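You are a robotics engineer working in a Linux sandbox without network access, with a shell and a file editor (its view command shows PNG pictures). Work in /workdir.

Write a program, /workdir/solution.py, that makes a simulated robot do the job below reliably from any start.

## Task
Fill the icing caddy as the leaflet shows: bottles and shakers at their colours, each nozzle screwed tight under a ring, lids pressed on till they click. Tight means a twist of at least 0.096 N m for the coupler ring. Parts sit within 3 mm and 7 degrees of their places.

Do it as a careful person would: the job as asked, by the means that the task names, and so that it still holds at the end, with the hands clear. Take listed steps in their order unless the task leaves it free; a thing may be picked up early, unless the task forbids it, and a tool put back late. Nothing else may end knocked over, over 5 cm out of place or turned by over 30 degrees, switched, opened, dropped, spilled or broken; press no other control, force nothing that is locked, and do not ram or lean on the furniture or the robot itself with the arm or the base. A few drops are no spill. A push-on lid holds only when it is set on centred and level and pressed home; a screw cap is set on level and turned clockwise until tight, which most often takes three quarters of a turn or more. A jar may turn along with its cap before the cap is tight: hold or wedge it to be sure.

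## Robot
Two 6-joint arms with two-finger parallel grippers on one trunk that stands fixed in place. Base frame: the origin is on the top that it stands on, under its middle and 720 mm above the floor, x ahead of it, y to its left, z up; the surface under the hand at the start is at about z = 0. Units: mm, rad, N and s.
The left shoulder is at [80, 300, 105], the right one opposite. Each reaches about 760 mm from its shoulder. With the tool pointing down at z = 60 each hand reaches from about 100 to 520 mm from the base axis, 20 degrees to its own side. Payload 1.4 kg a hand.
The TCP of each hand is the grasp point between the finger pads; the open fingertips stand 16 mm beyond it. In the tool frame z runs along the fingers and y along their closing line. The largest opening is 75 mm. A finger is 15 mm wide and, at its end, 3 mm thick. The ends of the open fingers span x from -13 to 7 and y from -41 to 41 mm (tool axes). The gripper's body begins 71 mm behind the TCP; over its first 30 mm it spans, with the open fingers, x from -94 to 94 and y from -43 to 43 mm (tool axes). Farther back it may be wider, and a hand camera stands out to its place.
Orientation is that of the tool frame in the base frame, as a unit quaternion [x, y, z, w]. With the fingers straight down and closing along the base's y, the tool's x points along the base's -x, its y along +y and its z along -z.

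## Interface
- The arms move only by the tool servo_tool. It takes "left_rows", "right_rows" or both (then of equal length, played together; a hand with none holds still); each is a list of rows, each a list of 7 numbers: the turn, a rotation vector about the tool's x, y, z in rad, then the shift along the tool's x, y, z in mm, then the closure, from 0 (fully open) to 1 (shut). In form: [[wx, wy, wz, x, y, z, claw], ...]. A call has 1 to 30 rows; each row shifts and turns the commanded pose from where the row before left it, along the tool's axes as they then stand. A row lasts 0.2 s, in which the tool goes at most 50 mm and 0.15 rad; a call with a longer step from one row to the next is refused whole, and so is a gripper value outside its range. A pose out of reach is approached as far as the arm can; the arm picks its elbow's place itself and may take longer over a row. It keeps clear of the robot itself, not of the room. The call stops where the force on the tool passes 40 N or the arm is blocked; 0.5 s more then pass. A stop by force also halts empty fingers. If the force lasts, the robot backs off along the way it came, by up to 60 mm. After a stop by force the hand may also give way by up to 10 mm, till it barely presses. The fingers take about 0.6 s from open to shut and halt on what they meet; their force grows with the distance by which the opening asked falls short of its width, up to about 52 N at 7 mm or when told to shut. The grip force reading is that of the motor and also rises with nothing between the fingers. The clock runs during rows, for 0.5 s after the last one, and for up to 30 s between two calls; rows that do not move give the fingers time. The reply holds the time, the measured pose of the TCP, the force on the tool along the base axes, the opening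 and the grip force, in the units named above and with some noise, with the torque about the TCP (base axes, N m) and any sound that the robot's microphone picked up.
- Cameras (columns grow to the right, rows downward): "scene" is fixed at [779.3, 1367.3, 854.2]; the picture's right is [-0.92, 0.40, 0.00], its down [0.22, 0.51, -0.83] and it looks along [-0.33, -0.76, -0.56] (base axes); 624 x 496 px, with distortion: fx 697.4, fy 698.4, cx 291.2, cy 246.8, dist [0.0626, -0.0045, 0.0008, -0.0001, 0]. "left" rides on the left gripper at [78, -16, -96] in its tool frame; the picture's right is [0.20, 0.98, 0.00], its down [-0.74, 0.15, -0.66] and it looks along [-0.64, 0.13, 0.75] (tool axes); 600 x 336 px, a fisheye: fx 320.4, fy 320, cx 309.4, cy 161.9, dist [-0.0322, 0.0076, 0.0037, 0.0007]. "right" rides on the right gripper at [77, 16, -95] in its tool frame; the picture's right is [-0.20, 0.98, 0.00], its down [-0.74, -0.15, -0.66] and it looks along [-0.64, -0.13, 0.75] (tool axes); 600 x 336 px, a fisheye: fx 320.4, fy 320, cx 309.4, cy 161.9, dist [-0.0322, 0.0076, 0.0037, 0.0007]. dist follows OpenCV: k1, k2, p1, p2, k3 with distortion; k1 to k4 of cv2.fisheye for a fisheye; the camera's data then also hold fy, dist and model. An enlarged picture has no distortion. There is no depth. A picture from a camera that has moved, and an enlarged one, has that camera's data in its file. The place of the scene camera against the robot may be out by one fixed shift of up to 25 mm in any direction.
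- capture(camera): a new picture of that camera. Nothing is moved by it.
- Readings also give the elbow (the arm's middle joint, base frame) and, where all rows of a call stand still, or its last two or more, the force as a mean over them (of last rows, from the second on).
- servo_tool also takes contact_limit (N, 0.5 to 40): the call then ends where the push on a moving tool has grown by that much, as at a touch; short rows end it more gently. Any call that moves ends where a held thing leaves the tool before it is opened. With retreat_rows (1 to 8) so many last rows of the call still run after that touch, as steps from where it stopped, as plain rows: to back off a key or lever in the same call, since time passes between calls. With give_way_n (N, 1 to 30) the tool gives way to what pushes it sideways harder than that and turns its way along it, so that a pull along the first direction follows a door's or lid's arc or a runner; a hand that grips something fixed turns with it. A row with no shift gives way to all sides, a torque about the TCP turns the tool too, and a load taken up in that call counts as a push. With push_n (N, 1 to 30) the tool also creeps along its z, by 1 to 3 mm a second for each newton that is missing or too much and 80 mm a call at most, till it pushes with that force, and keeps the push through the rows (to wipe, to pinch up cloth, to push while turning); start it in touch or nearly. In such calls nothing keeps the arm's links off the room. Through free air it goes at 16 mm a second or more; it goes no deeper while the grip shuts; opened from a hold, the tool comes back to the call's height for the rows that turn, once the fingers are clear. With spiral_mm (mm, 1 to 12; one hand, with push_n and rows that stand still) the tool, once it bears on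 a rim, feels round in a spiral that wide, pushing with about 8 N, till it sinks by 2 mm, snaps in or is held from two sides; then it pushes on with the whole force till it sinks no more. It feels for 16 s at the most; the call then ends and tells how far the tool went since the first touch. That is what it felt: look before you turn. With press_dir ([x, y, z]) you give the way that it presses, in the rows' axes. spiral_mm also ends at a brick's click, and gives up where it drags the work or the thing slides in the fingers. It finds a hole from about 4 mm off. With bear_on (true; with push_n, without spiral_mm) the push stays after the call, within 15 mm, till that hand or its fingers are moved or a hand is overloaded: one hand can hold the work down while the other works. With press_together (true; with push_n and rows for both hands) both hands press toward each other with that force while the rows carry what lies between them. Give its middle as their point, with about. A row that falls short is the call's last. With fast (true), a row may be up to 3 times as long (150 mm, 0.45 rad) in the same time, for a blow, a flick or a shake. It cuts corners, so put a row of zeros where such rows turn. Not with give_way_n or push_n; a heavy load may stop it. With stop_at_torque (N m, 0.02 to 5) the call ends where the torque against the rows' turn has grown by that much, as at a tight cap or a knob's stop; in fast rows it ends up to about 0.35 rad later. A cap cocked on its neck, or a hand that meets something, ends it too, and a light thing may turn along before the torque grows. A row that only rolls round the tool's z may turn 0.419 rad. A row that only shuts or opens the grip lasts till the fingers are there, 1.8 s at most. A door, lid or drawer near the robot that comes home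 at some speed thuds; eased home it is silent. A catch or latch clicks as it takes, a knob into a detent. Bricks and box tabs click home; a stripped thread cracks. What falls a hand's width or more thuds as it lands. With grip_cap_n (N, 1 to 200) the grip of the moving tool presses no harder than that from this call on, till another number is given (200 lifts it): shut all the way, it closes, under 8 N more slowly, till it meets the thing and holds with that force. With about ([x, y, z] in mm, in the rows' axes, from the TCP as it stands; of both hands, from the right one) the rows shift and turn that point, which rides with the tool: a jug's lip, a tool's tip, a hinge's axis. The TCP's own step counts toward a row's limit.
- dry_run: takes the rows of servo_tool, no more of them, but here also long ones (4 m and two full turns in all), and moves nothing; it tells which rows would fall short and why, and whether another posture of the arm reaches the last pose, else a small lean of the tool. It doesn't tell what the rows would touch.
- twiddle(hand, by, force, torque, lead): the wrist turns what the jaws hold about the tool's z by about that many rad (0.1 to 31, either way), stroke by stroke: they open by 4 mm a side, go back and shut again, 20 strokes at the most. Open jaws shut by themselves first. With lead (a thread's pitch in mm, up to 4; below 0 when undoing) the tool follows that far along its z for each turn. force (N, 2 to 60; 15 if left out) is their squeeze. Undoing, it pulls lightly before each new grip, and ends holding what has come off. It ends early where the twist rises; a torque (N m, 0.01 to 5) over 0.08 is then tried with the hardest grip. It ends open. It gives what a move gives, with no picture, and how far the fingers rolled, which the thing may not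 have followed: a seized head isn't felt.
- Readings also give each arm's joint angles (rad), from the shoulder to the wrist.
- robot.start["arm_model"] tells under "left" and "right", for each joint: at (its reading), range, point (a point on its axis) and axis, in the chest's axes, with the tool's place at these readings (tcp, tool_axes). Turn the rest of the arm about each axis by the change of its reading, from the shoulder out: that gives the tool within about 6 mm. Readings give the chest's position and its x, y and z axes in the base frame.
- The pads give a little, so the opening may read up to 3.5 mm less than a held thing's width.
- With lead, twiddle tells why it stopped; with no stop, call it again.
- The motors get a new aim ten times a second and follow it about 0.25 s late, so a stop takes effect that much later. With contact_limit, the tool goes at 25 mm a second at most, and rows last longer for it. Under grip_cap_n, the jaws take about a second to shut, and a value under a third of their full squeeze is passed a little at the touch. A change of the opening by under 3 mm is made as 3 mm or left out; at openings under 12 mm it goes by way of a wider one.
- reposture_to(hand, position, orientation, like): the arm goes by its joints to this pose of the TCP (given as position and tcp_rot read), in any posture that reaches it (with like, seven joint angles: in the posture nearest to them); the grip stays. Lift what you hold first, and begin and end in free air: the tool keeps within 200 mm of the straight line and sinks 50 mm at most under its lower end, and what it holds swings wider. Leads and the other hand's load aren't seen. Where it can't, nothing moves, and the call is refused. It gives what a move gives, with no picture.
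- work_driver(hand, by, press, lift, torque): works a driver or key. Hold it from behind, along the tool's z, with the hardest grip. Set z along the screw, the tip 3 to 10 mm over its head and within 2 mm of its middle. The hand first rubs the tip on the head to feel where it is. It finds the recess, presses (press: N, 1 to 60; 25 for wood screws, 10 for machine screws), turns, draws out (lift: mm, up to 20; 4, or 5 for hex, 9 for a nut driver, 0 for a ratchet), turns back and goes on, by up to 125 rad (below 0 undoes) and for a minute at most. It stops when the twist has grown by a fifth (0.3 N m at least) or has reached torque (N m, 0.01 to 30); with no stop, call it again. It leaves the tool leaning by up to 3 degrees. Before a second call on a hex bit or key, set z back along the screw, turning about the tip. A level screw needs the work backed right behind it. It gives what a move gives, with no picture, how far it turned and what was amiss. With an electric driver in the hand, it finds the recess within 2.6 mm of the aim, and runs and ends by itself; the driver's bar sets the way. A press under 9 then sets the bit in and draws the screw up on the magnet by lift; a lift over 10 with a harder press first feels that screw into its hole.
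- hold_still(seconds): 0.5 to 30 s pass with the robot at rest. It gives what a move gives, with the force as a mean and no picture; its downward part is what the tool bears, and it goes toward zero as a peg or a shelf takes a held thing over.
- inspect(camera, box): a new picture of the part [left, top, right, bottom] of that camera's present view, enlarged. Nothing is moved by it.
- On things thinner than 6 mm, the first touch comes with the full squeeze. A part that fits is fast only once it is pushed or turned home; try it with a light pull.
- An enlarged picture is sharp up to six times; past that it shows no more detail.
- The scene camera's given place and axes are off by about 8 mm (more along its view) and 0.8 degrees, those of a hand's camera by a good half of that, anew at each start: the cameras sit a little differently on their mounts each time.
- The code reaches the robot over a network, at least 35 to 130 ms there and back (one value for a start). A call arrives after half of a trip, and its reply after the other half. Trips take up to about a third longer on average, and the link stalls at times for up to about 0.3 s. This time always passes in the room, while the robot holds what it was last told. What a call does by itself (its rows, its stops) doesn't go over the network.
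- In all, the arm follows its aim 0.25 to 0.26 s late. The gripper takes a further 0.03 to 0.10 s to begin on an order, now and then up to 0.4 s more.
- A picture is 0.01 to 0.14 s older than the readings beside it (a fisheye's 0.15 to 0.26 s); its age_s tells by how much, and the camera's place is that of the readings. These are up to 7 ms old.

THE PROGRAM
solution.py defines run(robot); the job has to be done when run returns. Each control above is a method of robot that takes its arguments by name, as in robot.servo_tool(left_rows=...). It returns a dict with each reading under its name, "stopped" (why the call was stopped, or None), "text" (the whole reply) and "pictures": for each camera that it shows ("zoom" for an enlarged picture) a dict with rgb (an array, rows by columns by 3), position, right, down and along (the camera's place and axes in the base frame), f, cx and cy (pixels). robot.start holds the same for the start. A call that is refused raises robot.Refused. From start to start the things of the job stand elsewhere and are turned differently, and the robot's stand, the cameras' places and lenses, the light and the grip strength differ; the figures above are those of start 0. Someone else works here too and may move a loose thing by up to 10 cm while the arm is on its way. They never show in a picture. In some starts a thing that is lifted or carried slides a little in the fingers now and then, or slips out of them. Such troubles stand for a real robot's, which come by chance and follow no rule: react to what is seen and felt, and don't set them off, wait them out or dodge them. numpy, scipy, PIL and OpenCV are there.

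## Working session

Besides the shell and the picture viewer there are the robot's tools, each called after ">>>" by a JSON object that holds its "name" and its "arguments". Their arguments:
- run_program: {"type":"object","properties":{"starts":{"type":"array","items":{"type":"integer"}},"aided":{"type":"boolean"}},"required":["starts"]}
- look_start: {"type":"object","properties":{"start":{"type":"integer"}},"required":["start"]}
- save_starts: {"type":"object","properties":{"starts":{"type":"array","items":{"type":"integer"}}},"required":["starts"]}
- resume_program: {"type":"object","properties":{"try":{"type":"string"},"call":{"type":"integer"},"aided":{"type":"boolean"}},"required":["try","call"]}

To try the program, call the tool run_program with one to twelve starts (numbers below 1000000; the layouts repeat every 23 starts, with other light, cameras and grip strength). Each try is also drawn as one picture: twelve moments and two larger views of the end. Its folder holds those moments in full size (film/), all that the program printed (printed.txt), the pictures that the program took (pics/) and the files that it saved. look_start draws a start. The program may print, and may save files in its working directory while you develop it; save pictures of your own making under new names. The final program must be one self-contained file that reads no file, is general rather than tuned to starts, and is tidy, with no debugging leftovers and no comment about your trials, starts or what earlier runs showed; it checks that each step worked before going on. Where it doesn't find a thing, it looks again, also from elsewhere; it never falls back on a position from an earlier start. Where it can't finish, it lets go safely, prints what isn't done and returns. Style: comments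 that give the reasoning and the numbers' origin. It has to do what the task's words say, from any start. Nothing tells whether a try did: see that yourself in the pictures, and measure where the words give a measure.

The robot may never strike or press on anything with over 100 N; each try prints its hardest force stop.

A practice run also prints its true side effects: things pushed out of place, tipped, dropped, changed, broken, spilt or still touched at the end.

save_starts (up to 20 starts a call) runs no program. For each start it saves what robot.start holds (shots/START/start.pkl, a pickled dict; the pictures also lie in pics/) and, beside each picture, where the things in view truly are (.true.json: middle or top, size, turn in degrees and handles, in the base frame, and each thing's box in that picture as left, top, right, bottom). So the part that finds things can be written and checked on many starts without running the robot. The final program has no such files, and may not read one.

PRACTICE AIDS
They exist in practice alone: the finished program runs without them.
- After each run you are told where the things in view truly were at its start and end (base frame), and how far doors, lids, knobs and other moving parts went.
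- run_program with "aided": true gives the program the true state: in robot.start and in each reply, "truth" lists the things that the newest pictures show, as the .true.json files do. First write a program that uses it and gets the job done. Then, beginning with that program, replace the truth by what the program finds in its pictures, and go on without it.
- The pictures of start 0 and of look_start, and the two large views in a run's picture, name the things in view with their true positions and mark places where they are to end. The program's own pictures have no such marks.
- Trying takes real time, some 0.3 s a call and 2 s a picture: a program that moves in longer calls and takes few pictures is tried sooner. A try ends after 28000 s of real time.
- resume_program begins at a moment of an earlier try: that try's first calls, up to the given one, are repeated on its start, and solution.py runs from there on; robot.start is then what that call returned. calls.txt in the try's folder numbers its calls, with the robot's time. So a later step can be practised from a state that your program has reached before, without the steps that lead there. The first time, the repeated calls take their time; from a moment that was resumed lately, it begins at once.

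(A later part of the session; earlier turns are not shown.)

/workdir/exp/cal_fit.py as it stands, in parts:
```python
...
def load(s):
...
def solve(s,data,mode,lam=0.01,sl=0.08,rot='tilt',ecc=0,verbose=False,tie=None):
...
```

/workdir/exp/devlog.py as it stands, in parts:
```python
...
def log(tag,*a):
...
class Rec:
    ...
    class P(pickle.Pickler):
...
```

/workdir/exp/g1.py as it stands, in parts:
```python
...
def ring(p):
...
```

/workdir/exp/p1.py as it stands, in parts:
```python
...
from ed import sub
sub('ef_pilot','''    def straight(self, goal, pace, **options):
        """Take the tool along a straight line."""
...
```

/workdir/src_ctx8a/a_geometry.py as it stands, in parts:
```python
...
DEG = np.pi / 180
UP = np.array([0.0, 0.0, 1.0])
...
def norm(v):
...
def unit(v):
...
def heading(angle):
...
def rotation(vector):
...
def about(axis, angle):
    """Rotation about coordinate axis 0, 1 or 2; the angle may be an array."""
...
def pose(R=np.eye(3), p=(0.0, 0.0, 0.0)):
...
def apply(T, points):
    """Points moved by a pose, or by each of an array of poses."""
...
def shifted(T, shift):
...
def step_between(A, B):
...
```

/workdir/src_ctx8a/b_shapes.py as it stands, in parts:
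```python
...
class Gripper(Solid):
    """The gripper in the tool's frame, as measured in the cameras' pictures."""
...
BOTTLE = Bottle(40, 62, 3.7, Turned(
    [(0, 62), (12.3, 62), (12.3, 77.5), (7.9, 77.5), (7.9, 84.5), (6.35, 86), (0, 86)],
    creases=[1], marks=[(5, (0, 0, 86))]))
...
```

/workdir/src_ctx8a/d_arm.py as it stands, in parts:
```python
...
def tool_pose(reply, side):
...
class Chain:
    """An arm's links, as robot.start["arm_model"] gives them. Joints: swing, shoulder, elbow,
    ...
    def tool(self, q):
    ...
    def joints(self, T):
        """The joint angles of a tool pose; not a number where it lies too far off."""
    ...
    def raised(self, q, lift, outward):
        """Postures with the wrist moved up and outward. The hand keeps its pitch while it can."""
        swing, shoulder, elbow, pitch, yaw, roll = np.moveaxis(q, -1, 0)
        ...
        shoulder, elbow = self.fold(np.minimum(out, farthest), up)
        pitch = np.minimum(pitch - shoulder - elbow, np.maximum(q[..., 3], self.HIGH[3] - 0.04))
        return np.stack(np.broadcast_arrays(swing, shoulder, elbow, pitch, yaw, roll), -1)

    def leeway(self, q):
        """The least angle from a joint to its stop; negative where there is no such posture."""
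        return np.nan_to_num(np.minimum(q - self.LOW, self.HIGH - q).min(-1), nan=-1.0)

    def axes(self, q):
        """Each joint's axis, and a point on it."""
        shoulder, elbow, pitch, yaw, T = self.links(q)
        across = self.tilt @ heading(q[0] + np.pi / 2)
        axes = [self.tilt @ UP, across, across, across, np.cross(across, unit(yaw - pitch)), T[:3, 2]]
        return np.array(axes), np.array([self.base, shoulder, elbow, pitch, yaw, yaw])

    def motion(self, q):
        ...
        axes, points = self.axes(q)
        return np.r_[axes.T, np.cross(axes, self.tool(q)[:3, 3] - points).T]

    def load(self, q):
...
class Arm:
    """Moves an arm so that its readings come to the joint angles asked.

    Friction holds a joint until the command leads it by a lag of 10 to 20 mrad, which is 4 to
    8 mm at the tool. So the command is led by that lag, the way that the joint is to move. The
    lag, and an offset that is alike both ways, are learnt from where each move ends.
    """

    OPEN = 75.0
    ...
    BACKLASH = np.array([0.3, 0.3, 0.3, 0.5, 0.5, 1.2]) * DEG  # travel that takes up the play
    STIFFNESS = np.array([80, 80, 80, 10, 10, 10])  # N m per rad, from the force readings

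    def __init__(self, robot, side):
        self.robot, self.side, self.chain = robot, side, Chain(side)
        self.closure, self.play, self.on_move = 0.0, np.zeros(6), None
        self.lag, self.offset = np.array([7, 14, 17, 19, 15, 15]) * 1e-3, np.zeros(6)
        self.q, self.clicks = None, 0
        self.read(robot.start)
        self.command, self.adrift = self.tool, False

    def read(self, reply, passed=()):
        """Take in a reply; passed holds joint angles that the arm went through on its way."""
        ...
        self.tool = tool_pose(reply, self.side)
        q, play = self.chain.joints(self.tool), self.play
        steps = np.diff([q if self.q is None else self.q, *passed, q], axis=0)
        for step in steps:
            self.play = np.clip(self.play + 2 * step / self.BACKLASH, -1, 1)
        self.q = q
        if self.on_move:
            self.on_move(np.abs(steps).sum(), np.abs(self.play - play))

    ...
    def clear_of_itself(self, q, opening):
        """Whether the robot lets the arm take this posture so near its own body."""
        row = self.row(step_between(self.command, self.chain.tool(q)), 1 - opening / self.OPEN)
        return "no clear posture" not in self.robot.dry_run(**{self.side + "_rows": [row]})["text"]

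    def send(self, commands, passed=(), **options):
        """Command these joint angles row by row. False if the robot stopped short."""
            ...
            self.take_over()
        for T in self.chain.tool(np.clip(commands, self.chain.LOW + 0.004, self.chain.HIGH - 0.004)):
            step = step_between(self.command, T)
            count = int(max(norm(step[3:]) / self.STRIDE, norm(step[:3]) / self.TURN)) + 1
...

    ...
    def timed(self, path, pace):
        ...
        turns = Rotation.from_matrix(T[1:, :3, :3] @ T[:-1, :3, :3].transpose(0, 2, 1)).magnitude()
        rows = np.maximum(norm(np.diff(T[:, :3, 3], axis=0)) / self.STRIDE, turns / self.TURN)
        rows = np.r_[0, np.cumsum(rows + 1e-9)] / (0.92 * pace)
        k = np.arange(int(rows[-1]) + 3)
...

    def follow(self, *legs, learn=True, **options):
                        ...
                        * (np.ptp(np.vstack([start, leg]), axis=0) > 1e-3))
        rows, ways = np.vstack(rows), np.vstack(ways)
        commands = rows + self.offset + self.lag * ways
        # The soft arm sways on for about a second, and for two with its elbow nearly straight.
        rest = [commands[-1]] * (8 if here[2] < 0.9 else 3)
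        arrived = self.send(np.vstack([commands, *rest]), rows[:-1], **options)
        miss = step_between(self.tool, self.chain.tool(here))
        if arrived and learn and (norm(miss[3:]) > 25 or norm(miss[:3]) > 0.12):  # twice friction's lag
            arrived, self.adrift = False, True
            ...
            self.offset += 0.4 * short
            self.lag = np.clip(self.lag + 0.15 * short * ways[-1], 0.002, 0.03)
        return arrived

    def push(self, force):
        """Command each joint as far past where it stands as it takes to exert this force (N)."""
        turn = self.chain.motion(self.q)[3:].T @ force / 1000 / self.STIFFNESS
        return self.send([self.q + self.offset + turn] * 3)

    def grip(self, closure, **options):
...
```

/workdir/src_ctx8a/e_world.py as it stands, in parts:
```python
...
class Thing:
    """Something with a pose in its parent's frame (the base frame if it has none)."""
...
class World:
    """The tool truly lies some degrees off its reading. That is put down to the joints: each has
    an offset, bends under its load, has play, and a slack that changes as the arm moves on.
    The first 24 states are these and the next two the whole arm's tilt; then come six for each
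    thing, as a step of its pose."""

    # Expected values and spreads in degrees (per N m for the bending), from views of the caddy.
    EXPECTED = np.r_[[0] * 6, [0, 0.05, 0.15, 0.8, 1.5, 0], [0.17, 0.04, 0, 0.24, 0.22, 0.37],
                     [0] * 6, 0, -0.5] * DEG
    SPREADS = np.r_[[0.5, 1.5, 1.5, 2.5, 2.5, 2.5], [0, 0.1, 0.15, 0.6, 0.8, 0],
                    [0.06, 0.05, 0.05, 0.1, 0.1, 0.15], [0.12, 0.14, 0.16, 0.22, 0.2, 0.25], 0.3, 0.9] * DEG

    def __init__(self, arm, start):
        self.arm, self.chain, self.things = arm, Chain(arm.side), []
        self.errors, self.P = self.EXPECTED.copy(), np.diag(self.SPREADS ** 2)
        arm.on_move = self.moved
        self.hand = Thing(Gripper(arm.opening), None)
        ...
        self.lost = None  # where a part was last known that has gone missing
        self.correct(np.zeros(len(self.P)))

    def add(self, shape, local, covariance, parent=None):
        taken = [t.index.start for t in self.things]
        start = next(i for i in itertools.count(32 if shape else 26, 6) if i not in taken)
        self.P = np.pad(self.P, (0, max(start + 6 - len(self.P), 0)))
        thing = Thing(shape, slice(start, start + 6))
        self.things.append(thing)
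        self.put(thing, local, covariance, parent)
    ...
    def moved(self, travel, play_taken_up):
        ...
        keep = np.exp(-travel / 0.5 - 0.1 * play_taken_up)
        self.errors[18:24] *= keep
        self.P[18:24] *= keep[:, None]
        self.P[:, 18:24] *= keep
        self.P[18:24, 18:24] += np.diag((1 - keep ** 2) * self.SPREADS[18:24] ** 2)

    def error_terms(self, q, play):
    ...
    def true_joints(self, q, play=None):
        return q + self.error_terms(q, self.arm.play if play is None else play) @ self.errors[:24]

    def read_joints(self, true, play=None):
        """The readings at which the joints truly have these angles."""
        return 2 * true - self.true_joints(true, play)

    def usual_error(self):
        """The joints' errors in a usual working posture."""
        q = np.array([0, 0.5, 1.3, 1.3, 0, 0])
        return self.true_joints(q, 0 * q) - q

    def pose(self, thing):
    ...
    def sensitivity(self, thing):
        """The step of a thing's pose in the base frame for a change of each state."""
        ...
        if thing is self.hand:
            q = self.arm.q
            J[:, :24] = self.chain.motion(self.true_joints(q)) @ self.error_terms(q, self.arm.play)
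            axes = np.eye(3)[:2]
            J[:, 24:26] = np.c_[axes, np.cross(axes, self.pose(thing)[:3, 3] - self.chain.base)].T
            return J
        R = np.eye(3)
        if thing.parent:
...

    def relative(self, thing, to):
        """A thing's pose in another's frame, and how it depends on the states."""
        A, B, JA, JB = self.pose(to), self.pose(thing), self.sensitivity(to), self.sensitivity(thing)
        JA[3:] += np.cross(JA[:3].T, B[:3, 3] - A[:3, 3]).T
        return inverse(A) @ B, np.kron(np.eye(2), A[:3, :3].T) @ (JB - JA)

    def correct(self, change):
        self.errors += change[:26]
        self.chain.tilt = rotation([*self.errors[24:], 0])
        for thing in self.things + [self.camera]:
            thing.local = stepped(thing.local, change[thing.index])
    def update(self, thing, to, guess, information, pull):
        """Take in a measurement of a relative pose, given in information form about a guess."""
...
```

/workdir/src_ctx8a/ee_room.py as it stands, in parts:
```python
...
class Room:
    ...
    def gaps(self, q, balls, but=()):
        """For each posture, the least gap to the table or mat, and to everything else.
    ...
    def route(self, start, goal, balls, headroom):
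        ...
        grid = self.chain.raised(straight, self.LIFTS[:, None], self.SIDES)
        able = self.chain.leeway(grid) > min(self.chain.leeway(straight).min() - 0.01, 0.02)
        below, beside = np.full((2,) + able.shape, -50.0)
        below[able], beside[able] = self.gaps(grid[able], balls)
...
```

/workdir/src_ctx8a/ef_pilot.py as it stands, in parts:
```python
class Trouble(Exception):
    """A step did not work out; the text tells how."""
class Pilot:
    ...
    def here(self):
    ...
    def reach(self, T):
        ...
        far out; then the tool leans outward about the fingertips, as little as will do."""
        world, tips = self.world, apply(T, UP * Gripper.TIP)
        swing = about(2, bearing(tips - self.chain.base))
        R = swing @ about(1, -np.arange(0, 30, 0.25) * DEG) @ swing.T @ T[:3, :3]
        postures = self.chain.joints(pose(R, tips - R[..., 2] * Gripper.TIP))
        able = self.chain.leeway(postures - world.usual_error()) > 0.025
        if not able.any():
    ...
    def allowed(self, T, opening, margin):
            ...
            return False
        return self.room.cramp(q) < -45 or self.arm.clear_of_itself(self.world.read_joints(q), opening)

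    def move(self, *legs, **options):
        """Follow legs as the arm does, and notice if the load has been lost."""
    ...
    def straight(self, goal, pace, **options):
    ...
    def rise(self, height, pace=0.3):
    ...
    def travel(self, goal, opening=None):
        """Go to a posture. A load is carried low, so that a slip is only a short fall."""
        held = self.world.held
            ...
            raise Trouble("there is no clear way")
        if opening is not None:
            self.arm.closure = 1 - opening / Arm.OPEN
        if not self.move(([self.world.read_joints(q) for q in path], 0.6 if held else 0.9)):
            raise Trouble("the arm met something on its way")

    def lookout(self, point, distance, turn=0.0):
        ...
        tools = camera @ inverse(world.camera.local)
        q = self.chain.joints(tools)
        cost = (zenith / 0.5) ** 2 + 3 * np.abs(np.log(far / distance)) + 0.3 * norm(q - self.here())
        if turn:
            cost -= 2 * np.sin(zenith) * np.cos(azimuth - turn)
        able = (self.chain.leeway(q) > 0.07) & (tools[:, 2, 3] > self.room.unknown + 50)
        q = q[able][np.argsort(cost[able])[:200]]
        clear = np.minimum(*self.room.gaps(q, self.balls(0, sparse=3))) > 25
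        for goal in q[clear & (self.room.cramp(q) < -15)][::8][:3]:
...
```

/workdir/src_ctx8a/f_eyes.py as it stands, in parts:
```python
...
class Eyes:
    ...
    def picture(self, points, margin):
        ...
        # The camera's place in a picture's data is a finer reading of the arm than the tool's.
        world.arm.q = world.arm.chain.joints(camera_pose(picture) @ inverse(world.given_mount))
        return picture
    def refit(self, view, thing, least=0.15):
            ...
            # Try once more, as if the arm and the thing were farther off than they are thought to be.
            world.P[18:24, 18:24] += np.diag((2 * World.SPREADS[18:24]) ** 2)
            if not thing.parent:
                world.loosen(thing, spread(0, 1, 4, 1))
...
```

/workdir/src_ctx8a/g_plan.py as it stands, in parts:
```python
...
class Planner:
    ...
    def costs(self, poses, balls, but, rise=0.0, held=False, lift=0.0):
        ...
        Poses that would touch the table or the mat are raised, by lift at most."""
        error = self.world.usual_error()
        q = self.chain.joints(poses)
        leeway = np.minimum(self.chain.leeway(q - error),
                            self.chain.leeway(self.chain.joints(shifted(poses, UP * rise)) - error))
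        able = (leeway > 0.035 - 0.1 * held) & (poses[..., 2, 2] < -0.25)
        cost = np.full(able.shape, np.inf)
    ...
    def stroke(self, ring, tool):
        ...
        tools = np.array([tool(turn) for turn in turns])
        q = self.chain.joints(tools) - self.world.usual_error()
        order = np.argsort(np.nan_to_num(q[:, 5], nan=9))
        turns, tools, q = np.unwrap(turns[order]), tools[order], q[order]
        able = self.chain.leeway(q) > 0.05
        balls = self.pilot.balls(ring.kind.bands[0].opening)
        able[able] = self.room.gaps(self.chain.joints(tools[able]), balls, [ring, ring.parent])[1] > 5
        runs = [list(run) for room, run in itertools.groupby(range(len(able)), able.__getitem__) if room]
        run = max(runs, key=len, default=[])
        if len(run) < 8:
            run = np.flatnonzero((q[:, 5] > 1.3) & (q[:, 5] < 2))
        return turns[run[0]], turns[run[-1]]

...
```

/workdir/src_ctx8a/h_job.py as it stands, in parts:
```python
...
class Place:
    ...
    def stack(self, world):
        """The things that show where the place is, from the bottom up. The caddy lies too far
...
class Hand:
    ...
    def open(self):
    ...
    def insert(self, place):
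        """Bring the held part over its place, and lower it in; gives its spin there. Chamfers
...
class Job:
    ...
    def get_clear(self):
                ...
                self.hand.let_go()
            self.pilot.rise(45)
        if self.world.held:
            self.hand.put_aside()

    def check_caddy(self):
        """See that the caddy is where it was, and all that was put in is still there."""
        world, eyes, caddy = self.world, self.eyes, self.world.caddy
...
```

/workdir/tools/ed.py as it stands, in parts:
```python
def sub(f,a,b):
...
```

```bash
cd /workdir && cat src/c_vision.py; ls runs | tail -30; cat tools/L.sh; cat tools/ck.py
```

```text
# ---------------------------------------------------------------------------------------------
# Pictures, and the fit of a shape's edges to a picture
# ---------------------------------------------------------------------------------------------
def camera_pose(picture):
    """The pose that a picture's data give; the axes are rounded there, so they are squared up."""
    U, _, Vt = np.linalg.svd(np.c_[picture["right"], picture["down"], picture["along"]])
    return pose(U @ Vt, picture["position"])


def disc(radius):
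    return cv2.getStructuringElement(cv2.MORPH_ELLIPSE, (2 * radius + 1,) * 2)


def all_round(support, ways):
    """The mean of an outline's support, which is low unless its edges show in every direction.
    So a long straight edge, which suits one side of any shape, earns little."""
    groups = np.equal.outer(ways // 2, range(4)).astype(np.float32)
    counts = groups.sum(0)
    means = support @ groups / np.maximum(counts, 1)
    return np.exp(np.log(means + 0.05) @ np.sqrt(counts) / np.sqrt(counts).sum()) - 0.05


class View:
    """A picture with its lens. Points are in the camera's frame."""

    def __init__(self, picture, scale=1.0):
        self.model, self.dist = picture.get("model"), picture.get("dist")
        self.rgb = picture["rgb"].astype(np.float32)
        self.f = np.array([picture["f"], picture.get("fy", picture["f"])], float)
        self.centre = np.array([picture["cx"], picture["cy"]], float)
        self.size = np.array(self.rgb.shape[1::-1])
        if scale < 0.95:
            size = np.round(self.size * scale).astype(int)
            self.rgb = cv2.resize(self.rgb, tuple(size), interpolation=cv2.INTER_AREA)
            self.f = self.f * size / self.size
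            self.centre = (self.centre + 0.5) * size / self.size - 0.5
            self.size = size
        # Logarithmic brightness makes an edge in the shade count like one in the light.
        self.image = cv2.GaussianBlur(100 * np.log(self.rgb + 40), (0, 0), 0.8)
        self.maps = {}

    def pixel(self, points):
        x, y, z = np.moveaxis(points, -1, 0)
        k = self.dist
        if self.model == "fisheye":
            r = np.maximum(np.hypot(x, y), 1e-9)
            angle = np.arctan2(r, z)
            a = np.minimum(angle, 1.3) ** 2
            gain = angle / r * (1 + a * (k[0] + a * (k[1] + a * (k[2] + a * k[3]))))
        else:
            gain = 1 / np.maximum(z, 1e-3)
            if self.model:  # the tangential terms come to less than half a pixel
                a = np.minimum((x * x + y * y) * gain * gain, 2)
                gain = gain * (1 + a * (k[0] + a * (k[1] + a * k[4])))
        return np.stack([x * gain, y * gain], -1) * self.f + self.centre

    def meets(self, camera, pixel, height):
        """Where the ray through a pixel of an enlarged picture comes down to a height."""
        ray = camera[:3, :3] @ unit(np.r_[(pixel - self.centre) / self.f, 1])
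        return camera[:3, 3] + ray * (height - camera[2, 3]) / min(ray[2], -0.1)

    def outline(self, shape, T):
        """A shape's outline at the pose T: points, their pixels, and the normals there."""
        points, tangents = shape.outline(inverse(T)[:3, 3])
        points, tangents = apply(T, points), tangents @ T[:3, :3].T
        keep = np.abs((tangents * unit(points)).sum(1)) < 0.93  # not where seen end on
        points, tangents = points[keep], tangents[keep]
        pixels = self.pixel(points)
        return points, pixels, unit(self.pixel(points + 0.05 * tangents) - pixels)[:, ::-1] * [-1, 1]

    def holds(self, pixels, border=3):
        return ((pixels > border) & (pixels < self.size - 1 - border)).all(-1)

    def sample(self, layer, pixels):
        grid = pixels.astype(np.float32).reshape(-1, pixels.shape[-2], 2)
        values = cv2.remap(layer, grid, None, cv2.INTER_LINEAR, borderMode=cv2.BORDER_REPLICATE)
        return values.reshape(pixels.shape[:-1] + layer.shape[2:])

    def edge_maps(self, slack):
        """For 8 directions, how surely (0 to 1) such an edge lies within slack pixels."""
        if not self.maps:
            gx, gy = cv2.Sobel(self.image, -1, 1, 0) / 8, cv2.Sobel(self.image, -1, 0, 1) / 8
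            xx, xy, yy = (cv2.transform(a, np.ones((1, 3))) for a in (gx * gx, gx * gy, gy * gy))
            power = xx + yy + 1e-6
            # Shadows and highlights have wide slopes; only a narrow crest of slope is an edge.
            crest = cv2.morphologyEx(np.sqrt(power), cv2.MORPH_TOPHAT, disc(2))
            # Most of a picture is plain, so a low quantile of the slope measures the grain.
            self.faint = max(0.8, 2.2 * np.sqrt(np.quantile(power[::3, ::3], 0.35)))
            self.sure = crest ** 2 / (crest ** 2 + np.float32(self.faint) ** 2)
            twice_cos, twice_sin = (xx - yy) / power, 2 * xy / power
            along = [np.maximum(twice_cos * c + twice_sin * s, 0)
                     for c, s, _ in np.float32([heading(k * np.pi / 4) for k in range(8)])]
            self.maps[0] = np.stack([a * a * a * self.sure for a in along])
        if slack not in self.maps:
            self.maps[slack] = np.stack([
                cv2.blur(cv2.dilate(m, disc(slack - 1)), (2 * slack + 1,) * 2) if slack > 1 else
                cv2.GaussianBlur(m, (3, 3), 0) for m in self.maps[0]])
        return self.maps[slack]

    @staticmethod
    def way(normals):
        return np.round(np.arctan2(normals[:, 1], normals[:, 0]) * 8 / np.pi).astype(int) % 8

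    def support(self, pixels, normals, slack):
        """The edge maps' values at pixels, each for the direction of its normal."""
        way = self.way(normals)
        at = np.clip(np.round(pixels).astype(int), 0, self.size - 1)
        return self.edge_maps(slack).take((way * self.size[1] + at[..., 1]) * self.size[0] + at[..., 0])

    def seek(self, pixels, normals, reach):
        """Offset along each normal of the likeliest edge within reach, and its weight."""
        self.edge_maps(0)
        offsets = np.arange(-reach - 1, reach + 1.01, 0.5)
        line = pixels[:, None] + offsets[:, None] * normals[:, None]
        along = (normals[:, ::-1] * [1, -1])[:, None]
        profile = sum(self.sample(self.image, line + d * along) for d in (-2, 0, 2)) / 3
        slope, offsets = norm(profile[:, 2:] - profile[:, :-2]), offsets[1:-1]
        before, here, after = slope[:, :-2], slope[:, 1:-1], slope[:, 2:]
        sure = self.sample(self.sure, line[:, 2:-2])
        merit = ((here >= before) & (here > after)) * sure * here ** 0.25 \
            * np.exp(-0.5 * (offsets[1:-1] / reach) ** 2)
        best = np.arange(len(pixels)), merit.argmax(1)
        a, b, c = before[best], here[best], after[best]
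        offset = offsets[1:-1][best[1]] + 0.25 * (a - c) / np.minimum(a - 2 * b + c, -1e-6)
        found = merit[best] > 0
        return offset * found, found * sure[best]


class Fit:
    """Fits a shape's pose in a camera's frame, given a guess and that guess's covariance.

    hidden(points) tells which points other things cover. Afterwards: pose, score (0 to 1, the
    share of the outline in view that lies on edges), shown (the share that is in view), and the
    measurement in information form (information, pull) about the guess.
    """

    GRID = 3000  # the most poses that the coarse search tries

    def __init__(self, view, shape, guess, covariance, hidden=None, tries=4):
        self.view, self.shape, self.guess, self.hidden = view, shape, guess, hidden
        values, vectors = np.linalg.eigh(covariance)
        self.root = vectors * np.sqrt(np.maximum(values, 1e-14))
        self.pose, self.score, self.shown, self.merit = guess, 0.0, 0.0, -1.0
        for start in self.search(tries):
            self.refine(start)

    def outline(self, T):
        points, pixels, normals = self.view.outline(self.shape, T)
        keep = self.view.holds(pixels)
        if self.hidden and keep.any():
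            keep[keep] = ~self.hidden(points[keep])
        return points[keep], normals[keep], keep.sum() / max(len(keep), 1)

    def flow(self, T, points):
        """The points' pixels, and how these move with a step of the pose."""
        pixels = self.view.pixel(points)
        shift = np.stack([self.view.pixel(points + 0.01 * e) - pixels for e in np.eye(3)], -1) * 100
        return pixels, np.concatenate([np.cross((points - T[:3, 3])[:, None], shift), shift], -1)

    def search(self, tries):
        """The best distinct poses within three standard deviations, from coarse to fine."""
        points, normals, _ = self.outline(self.guess)
        if len(points) < 12:
            return []
        points, normals = (a[::1 + len(points) // 110] for a in (points, normals))
        pixels, flow = self.flow(self.guess, points)
        across = np.einsum("ni,nij->nj", normals, flow @ self.root) / np.sqrt(len(points))
        _, sigmas, ways = np.linalg.svd(across, full_matrices=False)  # pixels per deviation
        flow = (flow @ self.root @ ways.T).reshape(-1, 6).T
        sigmas = np.maximum(sigmas, 1e-6)
        for slack in (1, 2, 3, 5, 8, 12, 18, 27):
            counts = np.floor(3 * sigmas / (1.3 * slack) + 0.3)
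            if np.prod(2 * counts + 1) < 2 * self.GRID:
                break
        z = np.array(list(itertools.product(*(np.arange(-n, n + 1) for n in counts))))
        z = z * 1.3 * slack / sigmas
        z = z[norm(z) < 3.6]
        scatter = np.random.default_rng(0).normal(size=(40, 6)) * np.arange(40).clip(0, 1)[:, None]
        for slack in [s for s in (27, 18, 12, 8, 5, 3, 2, 1) if s <= slack]:
            moved = pixels + (z @ flow).reshape(len(z), -1, 2)
            merit = self.view.support(moved, normals, slack).mean(1) * (1 - 0.008 * norm(z) ** 2)
            best = []
            while len(best) < (tries if slack == 1 else 30) and merit.max() > 0:
                best.append(z[merit.argmax()])
                merit[norm((z - best[-1]) * sigmas) < max(slack, 2)] = 0
            if not best:
                return []
            z = (np.array(best)[:, None] + scatter * np.minimum(0.4 * slack / sigmas, 0.6))
            z = z.reshape(-1, 6)
        return [b @ ways for b in best]

    def refine(self, z):
        """Pull the outline onto the nearest edges, with a reach that shrinks to two pixels."""
        T = stepped(self.guess, self.root @ z)
        for reach in (5, 3, 2, 2):
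            if reach > 2:
                points, normals, shown = self.outline(T)
                if len(points) < 12:
                    return
                on_body = apply(inverse(T), points)
            pixels, flow = self.flow(T, apply(T, on_body))
            offset, sure = self.view.seek(pixels, normals, reach)
            J = np.einsum("ni,nij->nj", normals, flow)
            change = np.zeros(6)
            for _ in range(3):
                miss = offset - J @ self.root @ change
                # Neighbouring points err alike: all count as at most 60 points good to a pixel.
                weight = sure / (1 + (3 * miss / reach) ** 2) * min(1, 60 / len(points))
                H, g = J.T @ (J * weight[:, None]), J.T @ (weight * offset)
                change = np.linalg.solve(self.root.T @ H @ self.root + np.eye(6),
                                         self.root.T @ g - z)
            before, z = self.root @ z, z + change
            T = stepped(self.guess, self.root @ z)
        on_edge = self.view.support(pixels + offset[:, None] * normals, normals, 0)
        score = all_round(on_edge * np.exp(-0.5 * miss ** 2), self.view.way(normals))
        merit = score * shown ** 0.25 * (1 - 0.006 * z @ z)
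        if merit > self.merit:
            self.pose, self.score, self.shown, self.merit = T, score, shown, merit
            self.information, self.pull = H, g + H @ before
028_start1
029_start7
030_start10
030_start2
030_start4
030_start7
031_start4
032_start16
032_start17
032_start19
032_start2
032_start6
032_start7
033_start47
033_start49
033_start51
033_start54
033_start55
033_start57
033_start58
033_start59
033_start60
033_start61
033_start64
033_start67
034_start60
035_start58
035_start60
036_start58
036_start60
#!/bin/bash
# L.sh RUN from to [filter-out]
awk -v a=$2 -v b=$3 '$1>=a && $1<=b' /workdir/runs/$1/log.txt | grep -v -E "${4:-ZZZ}|0.00 0.00 rot" | sed -E 's/ +/ /g; s/\[ /[/g; s/, /,/g' | cut -c1-${W:-140}
# helpers: load a checkpoint and replies of a run
import os
exec(open('/workdir/tools/dev.py').read())
def log(*a):pass
def replies(run):
    out=[];f=open(f'/workdir/runs/{run}/replies.pkl','rb')
    try:
        while 1:out.append(pickle.load(f))
    except EOFError:pass
    return out
def ckpt(run,n):
    class U(pickle.Unpickler):
        def persistent_load(s,k):return None if k=='ROBOT' else globals()[k]
    return U(open(f'/workdir/runs/{run}/ck/{n}.pkl','rb')).load()
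def pictures(run):
    """call number -> picture dict with rgb"""
    import glob
    R=replies(run);files=sorted(glob.glob(f'/workdir/runs/{run}/pics/*_zoom.png'),key=lambda p:int(os.path.basename(p).split('_')[0]))
    calls=[i for i,r in enumerate(R) if i and r[0]=='inspect'];F=dict(zip(calls,files))
    return R,lambda n:dict(R[n][2]['pictures']['zoom'],rgb=cv2.imread(F[n])[...,::-1].copy())
```

```bash
cd /workdir && cp -r src src_ctx9 && cat tools/ed.py && cat exp/t70.py | head -60
```

```text
def sub(f,a,b):
    f='/workdir/src/'+f+'.py' if '/' not in f else f
    s=open(f).read();assert s.count(a)==1,(f,s.count(a),a);open(f,'w').write(s.replace(a,b))
import pickle,numpy as np
np.set_printoptions(precision=1,suppress=True,linewidth=200)
R=pickle.load(open('/workdir/exp/fr.pkl','rb'))
def rob(X,y):
    w=np.ones(len(y))
    for _ in range(8):
        b=np.linalg.lstsq(X*w[:,None],y*w,rcond=None)[0];r=y-X@b;s=1.48*np.median(abs(r));w=1/np.sqrt(1+(r/2/s)**2)
    return b,r,s
mad=lambda r:1.48*np.median(abs(r-np.median(r))) if len(r) else 0
for k in range(6):
    a=R[R[:,2]==k];w,L,SL,d,run,speed,moved,q=a[:,3],a[:,4],a[:,5],a[:,6],a[:,7],a[:,8],a[:,9],a[:,10]
    X=np.c_[w,w*L,np.ones(len(a)),SL] if k in(1,3) else np.c_[w,np.ones(len(a))]
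    g=(run>80)&(moved>30)
    b,_,s=rob(X[g],d[g]);r=d-X@b
    print('joint',k,b.round(2),'sd %.1f'%s,'n',g.sum())
    print('   by speed',[(lo,int(m.sum()),round(np.median((r*w)[m]),1),round(mad((r*w)[m]),1)) for lo,hi in zip([0,2,4,8,16,32],[2,4,8,16,32,999]) if (m:=g&(speed>=lo)&(speed<hi)).sum()>8].__repr__().replace('np.float64',''))
    lag=X[:,0]*b[0]*w+(L*b[1] if k in(1,3) else 0)
    ex=run-2*lag
    print('   by excess run',[(lo,int(m.sum()),round(np.median((r*w)[m]),1),round(mad((r*w)[m]),1)) for lo,hi in zip([-40,-10,0,5,10,20,40],[-10,0,5,10,20,40,80]) if (m:=(a[:,11]>0)&(ex>=lo)&(ex<hi)).sum()>8].__repr__().replace('np.float64',''))
    # correlation of residuals vs distance in q, same run
    ok=ex>5;out=[]
    for lo,hi in ((0,.005),(.005,.015),(.015,.04),(.04,.1),(.1,.3),(.3,2)):
        P={1:[],-1:[]}
        for ri in np.unique(a[:,0]):
            i=np.flatnonzero(ok&(a[:,0]==ri));rr=np.clip(r[i],-3*s,3*s);D=np.abs(q[i][:,None]-q[i]);m=(D>=lo)&(D<hi)&np.triu(np.ones(D.shape,bool),1)
            for sg in(1,-1):P[sg]+=list(np.outer(rr,rr)[m&(np.outer(w[i],w[i])==sg)])
        out.append('%.3f: %.0f/%.0f'%(lo,np.mean(P[1]),np.mean(P[-1])))
    print('   var %.0f'%np.mean(np.clip(r[ok],-3*s,3*s)**2),'cov same/opposite way',out)
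    out=[]
    for lagn in (1,2,4,10,30):
        i=np.flatnonzero(ok);rr=np.clip(r[i],-3*s,3*s);same=w[i][lagn:]==w[i][:-lagn];p=rr[lagn:]*rr[:-lagn];out.append('%d: %.0f/%.0f'%(lagn,p[same].mean(),p[~same].mean()))
    print('   by moves apart',out)
```

```bash
cd /workdir && cat > /tmp/e1.py <<'EOF'
import sys;sys.path.insert(0,'/workdir/tools')
from ed import sub
# ---- Chain
sub('d_arm','''        """Postures with the wrist moved up and outward. The hand keeps its pitch while it can."""''','''        """Postures with the wrist moved up and outward, and the hand's pitch kept."""''')
sub('d_arm','''        pitch = np.minimum(pitch - shoulder - elbow, np.maximum(q[..., 3], self.HIGH[3] - 0.04))
        return np.stack(np.broadcast_arrays(swing, shoulder, elbow, pitch, yaw, roll), -1)

    def leeway(self, q):
        """The least angle from a joint to its stop; negative where there is no such posture."""
        return np.nan_to_num(np.minimum(q - self.LOW, self.HIGH - q).min(-1), nan=-1.0)
''','''        return np.stack(np.broadcast_arrays(swing, shoulder, elbow, pitch - shoulder - elbow, yaw, roll), -1)

    def leeways(self, q):
        """The angle from each joint to the nearer end of its range."""
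        return np.minimum(q - self.LOW, self.HIGH - q)
''')
sub('d_arm','''        across = self.tilt @ heading(q[0] + np.pi / 2)
        axes = [self.tilt @ UP, across, across, across, np.cross(across, unit(yaw - pitch)), T[:3, 2]]
        return np.array(axes), np.array([self.base, shoulder, elbow, pitch, yaw, yaw])
''','''        across = (self.tilt @ about(2, q[..., 0]))[..., 1]
        axes = self.tilt @ UP, across, across, across, np.cross(across, unit(yaw - pitch)), T[..., :3, 2]
        points = self.base, shoulder, elbow, pitch, yaw, yaw
        return [np.stack(np.broadcast_arrays(*vectors), -2) for vectors in (axes, points)]
''')
sub('d_arm','''        return np.r_[axes.T, np.cross(axes, self.tool(q)[:3, 3] - points).T]
''','''        shifts = np.cross(axes, self.tool(q)[..., None, :3, 3] - points)
        return np.swapaxes(np.concatenate([axes, shifts], -1), -1, -2)

    def nudges(self, q):
        """The joints' turns for a mm's shift of the tool along each axis, as columns. They are
        damped least squares in metres, so they stay finite with the arm stretched out."""
        J = self.motion(q) * np.repeat([1, 1e-3], 3)[:, None]
        back = np.swapaxes(J, -1, -2)
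        return np.linalg.solve(back @ J + 1e-4 * np.eye(6), back[..., 3:]) * 1e-3
''')
# ---- Arm
sub('d_arm','''    """Moves an arm so that its readings come to the joint angles asked.

    Friction holds a joint until the command leads it by a lag of 10 to 20 mrad, which is 4 to
    8 mm at the tool. So the command is led by that lag, the way that the joint is to move. The
    lag, and an offset that is alike both ways, are learnt from where each move ends.
    """
''','''    """Moves an arm so that its motors come to the angles asked.

    The motors stand off the angles that are read and commanded by a nudge, which moves the tool
    by one fixed shift (up to 25 mm) in every posture. The world's filter finds that shift.

    Friction holds a joint until the command leads it by a lag of 7 to 25 mrad, which is 4 to
    8 mm at the tool. So the command is led by that lag, the way that the joint is to move. What
    is amiss with the lag, and an offset that is alike both ways, are learnt from where moves end.
    """
''')
sub('d_arm','''    STIFFNESS = np.array([80, 80, 80, 10, 10, 10])  # N m per rad, from the force readings
''','''    STIFFNESS = np.array([80, 80, 80, 10, 10, 10])  # N m per rad, from the force readings
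    # From commands and readings: the bare lag, and the lag and offset for each N m of load.
    LAG, LOAD_LAG, LOAD_OFFSET = np.array([[7.4, 6.5, 17.6, 13.8, 16.2, 13.4], [0, 2.1, 0, 5.8, 0, 0],
                                           [0, -0.6, -0.5, -4.5, 0, 0]]) * 1e-3
''')
sub('d_arm','''        self.lag, self.offset = np.array([7, 14, 17, 19, 15, 15]) * 1e-3, np.zeros(6)
        self.q, self.clicks = None, 0
        self.read(robot.start)
        self.command, self.adrift = self.tool, False
''','''        self.lag, self.offset, self.shift, self.clicks = self.LAG, np.zeros(6), np.zeros(3), 0
        self.reading = self.chain.joints(tool_pose(robot.start, side))
        self.read(robot.start)
        self.command, self.adrift = self.tool, False

    @property
    def q(self):
        """The motors' angles."""
        return self.reading + self.chain.nudges(self.reading) @ self.shift

    def reading_at(self, q):
        """What is read with the motors at these angles."""
        chain, reading = self.chain, q
        for _ in range(7):
            reading = q - chain.nudges(np.clip(reading, chain.LOW, chain.HIGH)) @ self.shift
        return reading

    def command_for(self, q):
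        """The tool pose to ask for that brings the motors to these angles, or as near as may be."""
        return self.chain.tool(np.clip(self.reading_at(q), self.chain.LOW + 0.004, self.chain.HIGH - 0.004))
''')
sub('d_arm','''        q, play = self.chain.joints(self.tool), self.play
        steps = np.diff([q if self.q is None else self.q, *passed, q], axis=0)
        for step in steps:
            self.play = np.clip(self.play + 2 * step / self.BACKLASH, -1, 1)
        self.q = q
''','''        before, play = self.q, self.play
        self.reading = self.chain.joints(self.tool)
        steps = np.diff([before, *passed, self.q], axis=0)
        for step in steps:
            self.play = np.clip(self.play + 2 * step / self.BACKLASH, -1, 1)
''')
sub('d_arm','''step_between(self.command, self.chain.tool(q)), 1 - opening''','''step_between(self.command, self.command_for(q)), 1 - opening''')
sub('d_arm','''        for T in self.chain.tool(np.clip(commands, self.chain.LOW + 0.004, self.chain.HIGH - 0.004)):
''','''        for T in self.command_for(np.array(commands)):
''')
sub('d_arm','''        rows = np.maximum(norm(np.diff(T[:, :3, 3], axis=0)) / self.STRIDE, turns / self.TURN)
''','''        turns = np.maximum(turns, np.abs(np.diff(path, axis=0)).max(1))  # a joint goes no faster
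        rows = np.maximum(norm(np.diff(T[:, :3, 3], axis=0)) / self.STRIDE, turns / self.TURN)
''')
sub('d_arm','''        rows, ways = np.vstack(rows), np.vstack(ways)
        commands = rows + self.offset + self.lag * ways
''','''        rows, ways, load = np.vstack(rows), np.vstack(ways), self.chain.load(here)
        commands = (rows + self.offset + self.LOAD_OFFSET * load
                    + (self.lag + self.LOAD_LAG * np.abs(load)) * ways)
''')
sub('d_arm','''        miss = step_between(self.tool, self.chain.tool(here))
''','''        miss = step_between(self.chain.tool(self.q), self.chain.tool(here))
''')
sub('d_arm','''            self.lag = np.clip(self.lag + 0.15 * short * ways[-1], 0.002, 0.03)
''','''            self.lag = np.clip(self.lag + 0.15 * short * ways[-1], self.LAG - 0.007, self.LAG + 0.01)
''')
sub('d_arm','''        turn = self.chain.motion(self.q)[3:].T @ force / 1000 / self.STIFFNESS
        return self.send([self.q + self.offset + turn] * 3)
''','''        q = self.q
        turn = self.chain.motion(q)[3:].T @ force / 1000 / self.STIFFNESS
        return self.send([q + self.offset + self.LOAD_OFFSET * self.chain.load(q) + turn] * 3)
''')
# ---- World
sub('e_world','''    The first 24 states are these and the next two the whole arm's tilt; then come six for each
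    thing, as a step of its pose."""

''','''    The first 24 states are these, the next the whole arm's tilt and the shift by which its motors
    are nudged; then come six for the camera and for each thing, as a step of its pose."""

    JOINTS, SLACK, TILT, SHIFT = slice(24), slice(18, 24), slice(24, 26), slice(26, 29)
''')
sub('e_world','''                     [0] * 6, 0, -0.5] * DEG
''','''                     [0] * 6, 0, -0.8] * DEG
''')
sub('e_world','''        self.errors, self.P = self.EXPECTED.copy(), np.diag(self.SPREADS ** 2)
''','''        self.errors, self.P = np.r_[self.EXPECTED, 0, 0, 0], np.diag(np.r_[self.SPREADS, 50, 50, 50] ** 2)
''')
sub('e_world','''        self.correct(np.zeros(len(self.P)))

    def add(self, shape, local, covariance, parent=None):
        taken = [t.index.start for t in self.things]
        start = next(i for i in itertools.count(32 if shape else 26, 6) if i not in taken)
''','''        self.correct(np.zeros(len(self.P)))
        # Though the tool is degrees off, its tip is within some millimetres of the reading.
        self.update(self.hand, Thing(None, slice(0)), arm.tool, np.diag([0, 0, 0, 1, 1, 1]) / 3 ** 2, np.zeros(6))

    def add(self, shape, local, covariance, parent=None):
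        taken = [t.index.start for t in self.things]
        start = next(i for i in itertools.count(self.SHIFT.stop + 6 * bool(shape), 6) if i not in taken)
''')
sub('e_world','''        self.errors[18:24] *= keep
        self.P[18:24] *= keep[:, None]
        self.P[:, 18:24] *= keep
        self.P[18:24, 18:24] += np.diag((1 - keep ** 2) * self.SPREADS[18:24] ** 2)
''','''        self.errors[self.SLACK] *= keep
        self.P[self.SLACK] *= keep[:, None]
        self.P[:, self.SLACK] *= keep
        self.slacken(1 - keep ** 2)

    def slacken(self, share):
        """Doubt the slack by this share of its usual variance more."""
        self.P[self.SLACK, self.SLACK] += np.diag(share * self.SPREADS[self.SLACK] ** 2)
''')
sub('e_world','''@ self.errors[:24]

    def read_joints(self, true, play=None):
        """The readings at which the joints truly have these angles."""
''','''@ self.errors[self.JOINTS]

    def motor_joints(self, true, play=None):
        """The motors' angles at which the joints truly have these."""
''')
sub('e_world','''    def usual_error(self):
        """The joints' errors in a usual working posture."""
        q = np.array([0, 0.5, 1.3, 1.3, 0, 0])
        return self.true_joints(q, 0 * q) - q
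''','''    def leeways(self, true):
        """How far each joint could still turn; negative where there is no such posture. Commands
        end with the range, and the joints' stops lie 0.04 beyond it. The nudge grows fast as the
        elbow straightens, and is only well known while it is under half of the elbow's bend."""
        usual = np.array([0, 0.5, 1.3, 1.3, 0, 0])
        leeways = np.nan_to_num(self.chain.leeways(true) + 0.04, nan=-1.0)
        near = leeways.min(-1) > -0.5
        q = true[near] - self.true_joints(usual, 0 * usual) + usual
        reading = self.arm.reading_at(q)
        left = self.chain.leeways(reading)
        left[:, 2] = np.minimum(left[:, 2], (reading[:, 2] - Chain.CROOK) / 2 - np.abs(q - reading)[:, 2])
        leeways[near] = np.minimum(leeways[near], left)
        return leeways

    def leeway(self, true):
        return self.leeways(true).min(-1)
''')
sub('e_world','''            q = self.arm.q
            J[:, :24] = self.chain.motion(self.true_joints(q)) @ self.error_terms(q, self.arm.play)
            axes = np.eye(3)[:2]
            J[:, 24:26] = np.c_[axes, np.cross(axes, self.pose(thing)[:3, 3] - self.chain.base)].T
            return J
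''','''            arm, axes = self.arm, np.eye(3)[:2]
            motion = self.chain.motion(self.true_joints(arm.q))
            J[:, self.JOINTS] = motion @ self.error_terms(arm.q, arm.play)
            J[:, self.TILT] = np.c_[axes, np.cross(axes, self.pose(thing)[:3, 3] - self.chain.base)].T
            J[:, self.SHIFT] = motion @ arm.chain.nudges(arm.reading)
            return J
''')
sub('e_world','''        self.errors += change[:26]
        self.chain.tilt = rotation([*self.errors[24:], 0])
''','''        self.errors += change[:len(self.errors)]
        self.chain.tilt, self.arm.shift = rotation([*self.errors[self.TILT], 0]), self.errors[self.SHIFT]
''')
sub('e_world','''        # Though the tool is degrees off, its tip is within some millimetres of the reading.
        self.update(self.hand, Thing(None, slice(0)), arm.tool, np.diag([0, 0, 0, 1, 1, 1]) / 3 ** 2, np.zeros(6))
''','''        # Though the tool is degrees off, its tip is within some millimetres of the reading.
        self.update(self.hand, None, arm.tool, np.diag([0, 0, 0, 1, 1, 1]) / 3 ** 2, np.zeros(6))
''')
sub('e_world','''        """A thing's pose in another's frame, and how it depends on the states."""
        A, B, JA, JB = self.pose(to), self.pose(thing), self.sensitivity(to), self.sensitivity(thing)
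''','''        """A thing's pose in another's frame or the base frame, and how it depends on the states."""
        B, JB = self.pose(thing), self.sensitivity(thing)
        A, JA = (self.pose(to), self.sensitivity(to)) if to else (np.eye(4), 0 * JB)
''')
# ---- Room
sub('ee_room','''        able = self.chain.leeway(grid) > min(self.chain.leeway(straight).min() - 0.01, 0.02)
''','''        # Where the wrist cannot bend down that far, the hand leans outward.
        grid[..., 3] -= np.clip(0.04 - self.world.leeways(grid)[..., 3], 0,
                                np.maximum(grid[..., 3] - straight[..., 3], 0))
        able = self.world.leeway(grid) > min(self.world.leeway(straight).min() - 0.01, 0.02)
''')
# ---- Pilot
import re
s=open('/workdir/src/ef_pilot.py').read().replace('read_joints','motor_joints');open('/workdir/src/ef_pilot.py','w').write(s)
sub('ef_pilot','''        world, tips = self.world, apply(T, UP * Gripper.TIP)
''','''        tips = apply(T, UP * Gripper.TIP)
''')
sub('ef_pilot','''self.chain.leeway(postures - world.usual_error()) > 0.025''','''self.world.leeway(postures) > 0.025''')
sub('ef_pilot','''        if opening is not None:
            self.arm.closure = 1 - opening / Arm.OPEN
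        if not self.move(([self.world.motor_joints(q) for q in path], 0.6 if held else 0.9)):
            raise Trouble("the arm met something on its way")
''','''        if not self.move(([self.world.motor_joints(q) for q in path], 0.6 if held else 0.9)):
            raise Trouble("the arm met something on its way")
        if opening is not None and abs(opening - self.arm.opening) > 2:
            self.arm.grip(1 - opening / Arm.OPEN)
''')
sub('ef_pilot','''        """Go to a posture. A load is carried low, so that a slip is only a short fall."""''','''        """Go to a posture, and set the opening there. A load is carried low, so that a slip is
        only a short fall."""''')
sub('ef_pilot','''        cost = (zenith / 0.5) ** 2 + 3 * np.abs(np.log(far / distance)) + 0.3 * norm(q - self.here())
''','''        cost = ((zenith / 0.5) ** 2 + 3 * np.abs(np.log(far / distance)) + 0.3 * norm(q - self.here())
                + 3 * np.maximum(1.1 - q[:, 2], 0))  # a stretched arm sways, and is less well known
''')
sub('ef_pilot','''(self.chain.leeway(q) > 0.07) &''','''(world.leeway(q) > 0.07) &''')
# ---- Eyes
sub('f_eyes','''world.arm.q = world.arm.chain.joints(''','''world.arm.reading = world.arm.chain.joints(''')
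sub('f_eyes','''            world.P[18:24, 18:24] += np.diag((2 * World.SPREADS[18:24]) ** 2)
''','''            world.slacken(4)
''')
# ---- Planner
sub('g_plan','''        error = self.world.usual_error()
        q = self.chain.joints(poses)
        leeway = np.minimum(self.chain.leeway(q - error),
                            self.chain.leeway(self.chain.joints(shifted(poses, UP * rise)) - error))
''','''        q = self.chain.joints(poses)
        leeway = np.min([self.world.leeway(self.chain.joints(shifted(poses, UP * z))) for z in {0, rise}], 0)
''')
sub('g_plan','''        q = self.chain.joints(tools) - self.world.usual_error()
        order = np.argsort(np.nan_to_num(q[:, 5], nan=9))
        turns, tools, q = np.unwrap(turns[order]), tools[order], q[order]
        able = self.chain.leeway(q) > 0.05
        balls = self.pilot.balls(ring.kind.bands[0].opening)
        able[able] = self.room.gaps(self.chain.joints(tools[able]), balls, [ring, ring.parent])[1] > 5
''','''        q = self.chain.joints(tools)
        order = np.argsort(np.nan_to_num(q[:, 5], nan=9))
        turns, q = np.unwrap(turns[order]), q[order]
        able = self.world.leeway(q) > 0.05
        balls = self.pilot.balls(ring.kind.bands[0].opening)
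        able[able] = self.room.gaps(q[able], balls, [ring, ring.parent])[1] > 5
''')
sub('g_plan','''            run = np.flatnonzero((q[:, 5] > 1.3) & (q[:, 5] < 2))
''','''            run = np.flatnonzero((q[:, 5] > 1.2) & (self.world.leeways(q)[:, 5] > 0.05))
''')
sub('h_job','''            self.pilot.rise(45)
        if self.world.held:
''','''            self.pilot.rise(45)
            tips = apply(self.world.pose(self.world.hand), UP * Gripper.TIP)
            if not self.world.held and tips[2] < BOTTLE.height + 20:  # a lost part may be between them
                self.pilot.rise(BOTTLE.height + 25 - tips[2])
        if self.world.held:
''')
EOF
python3 /tmp/e1.py && grep -n "usual_error\|read_joints\|chain.leeway(" src/*.py; python3 tools/build.py exp/devlog.py exp/main.py && python3 tools/lint.py
```

```text
attr? P copy 1383
unused ['__getattr__', 'persistent_id', 'persistent_load']
```

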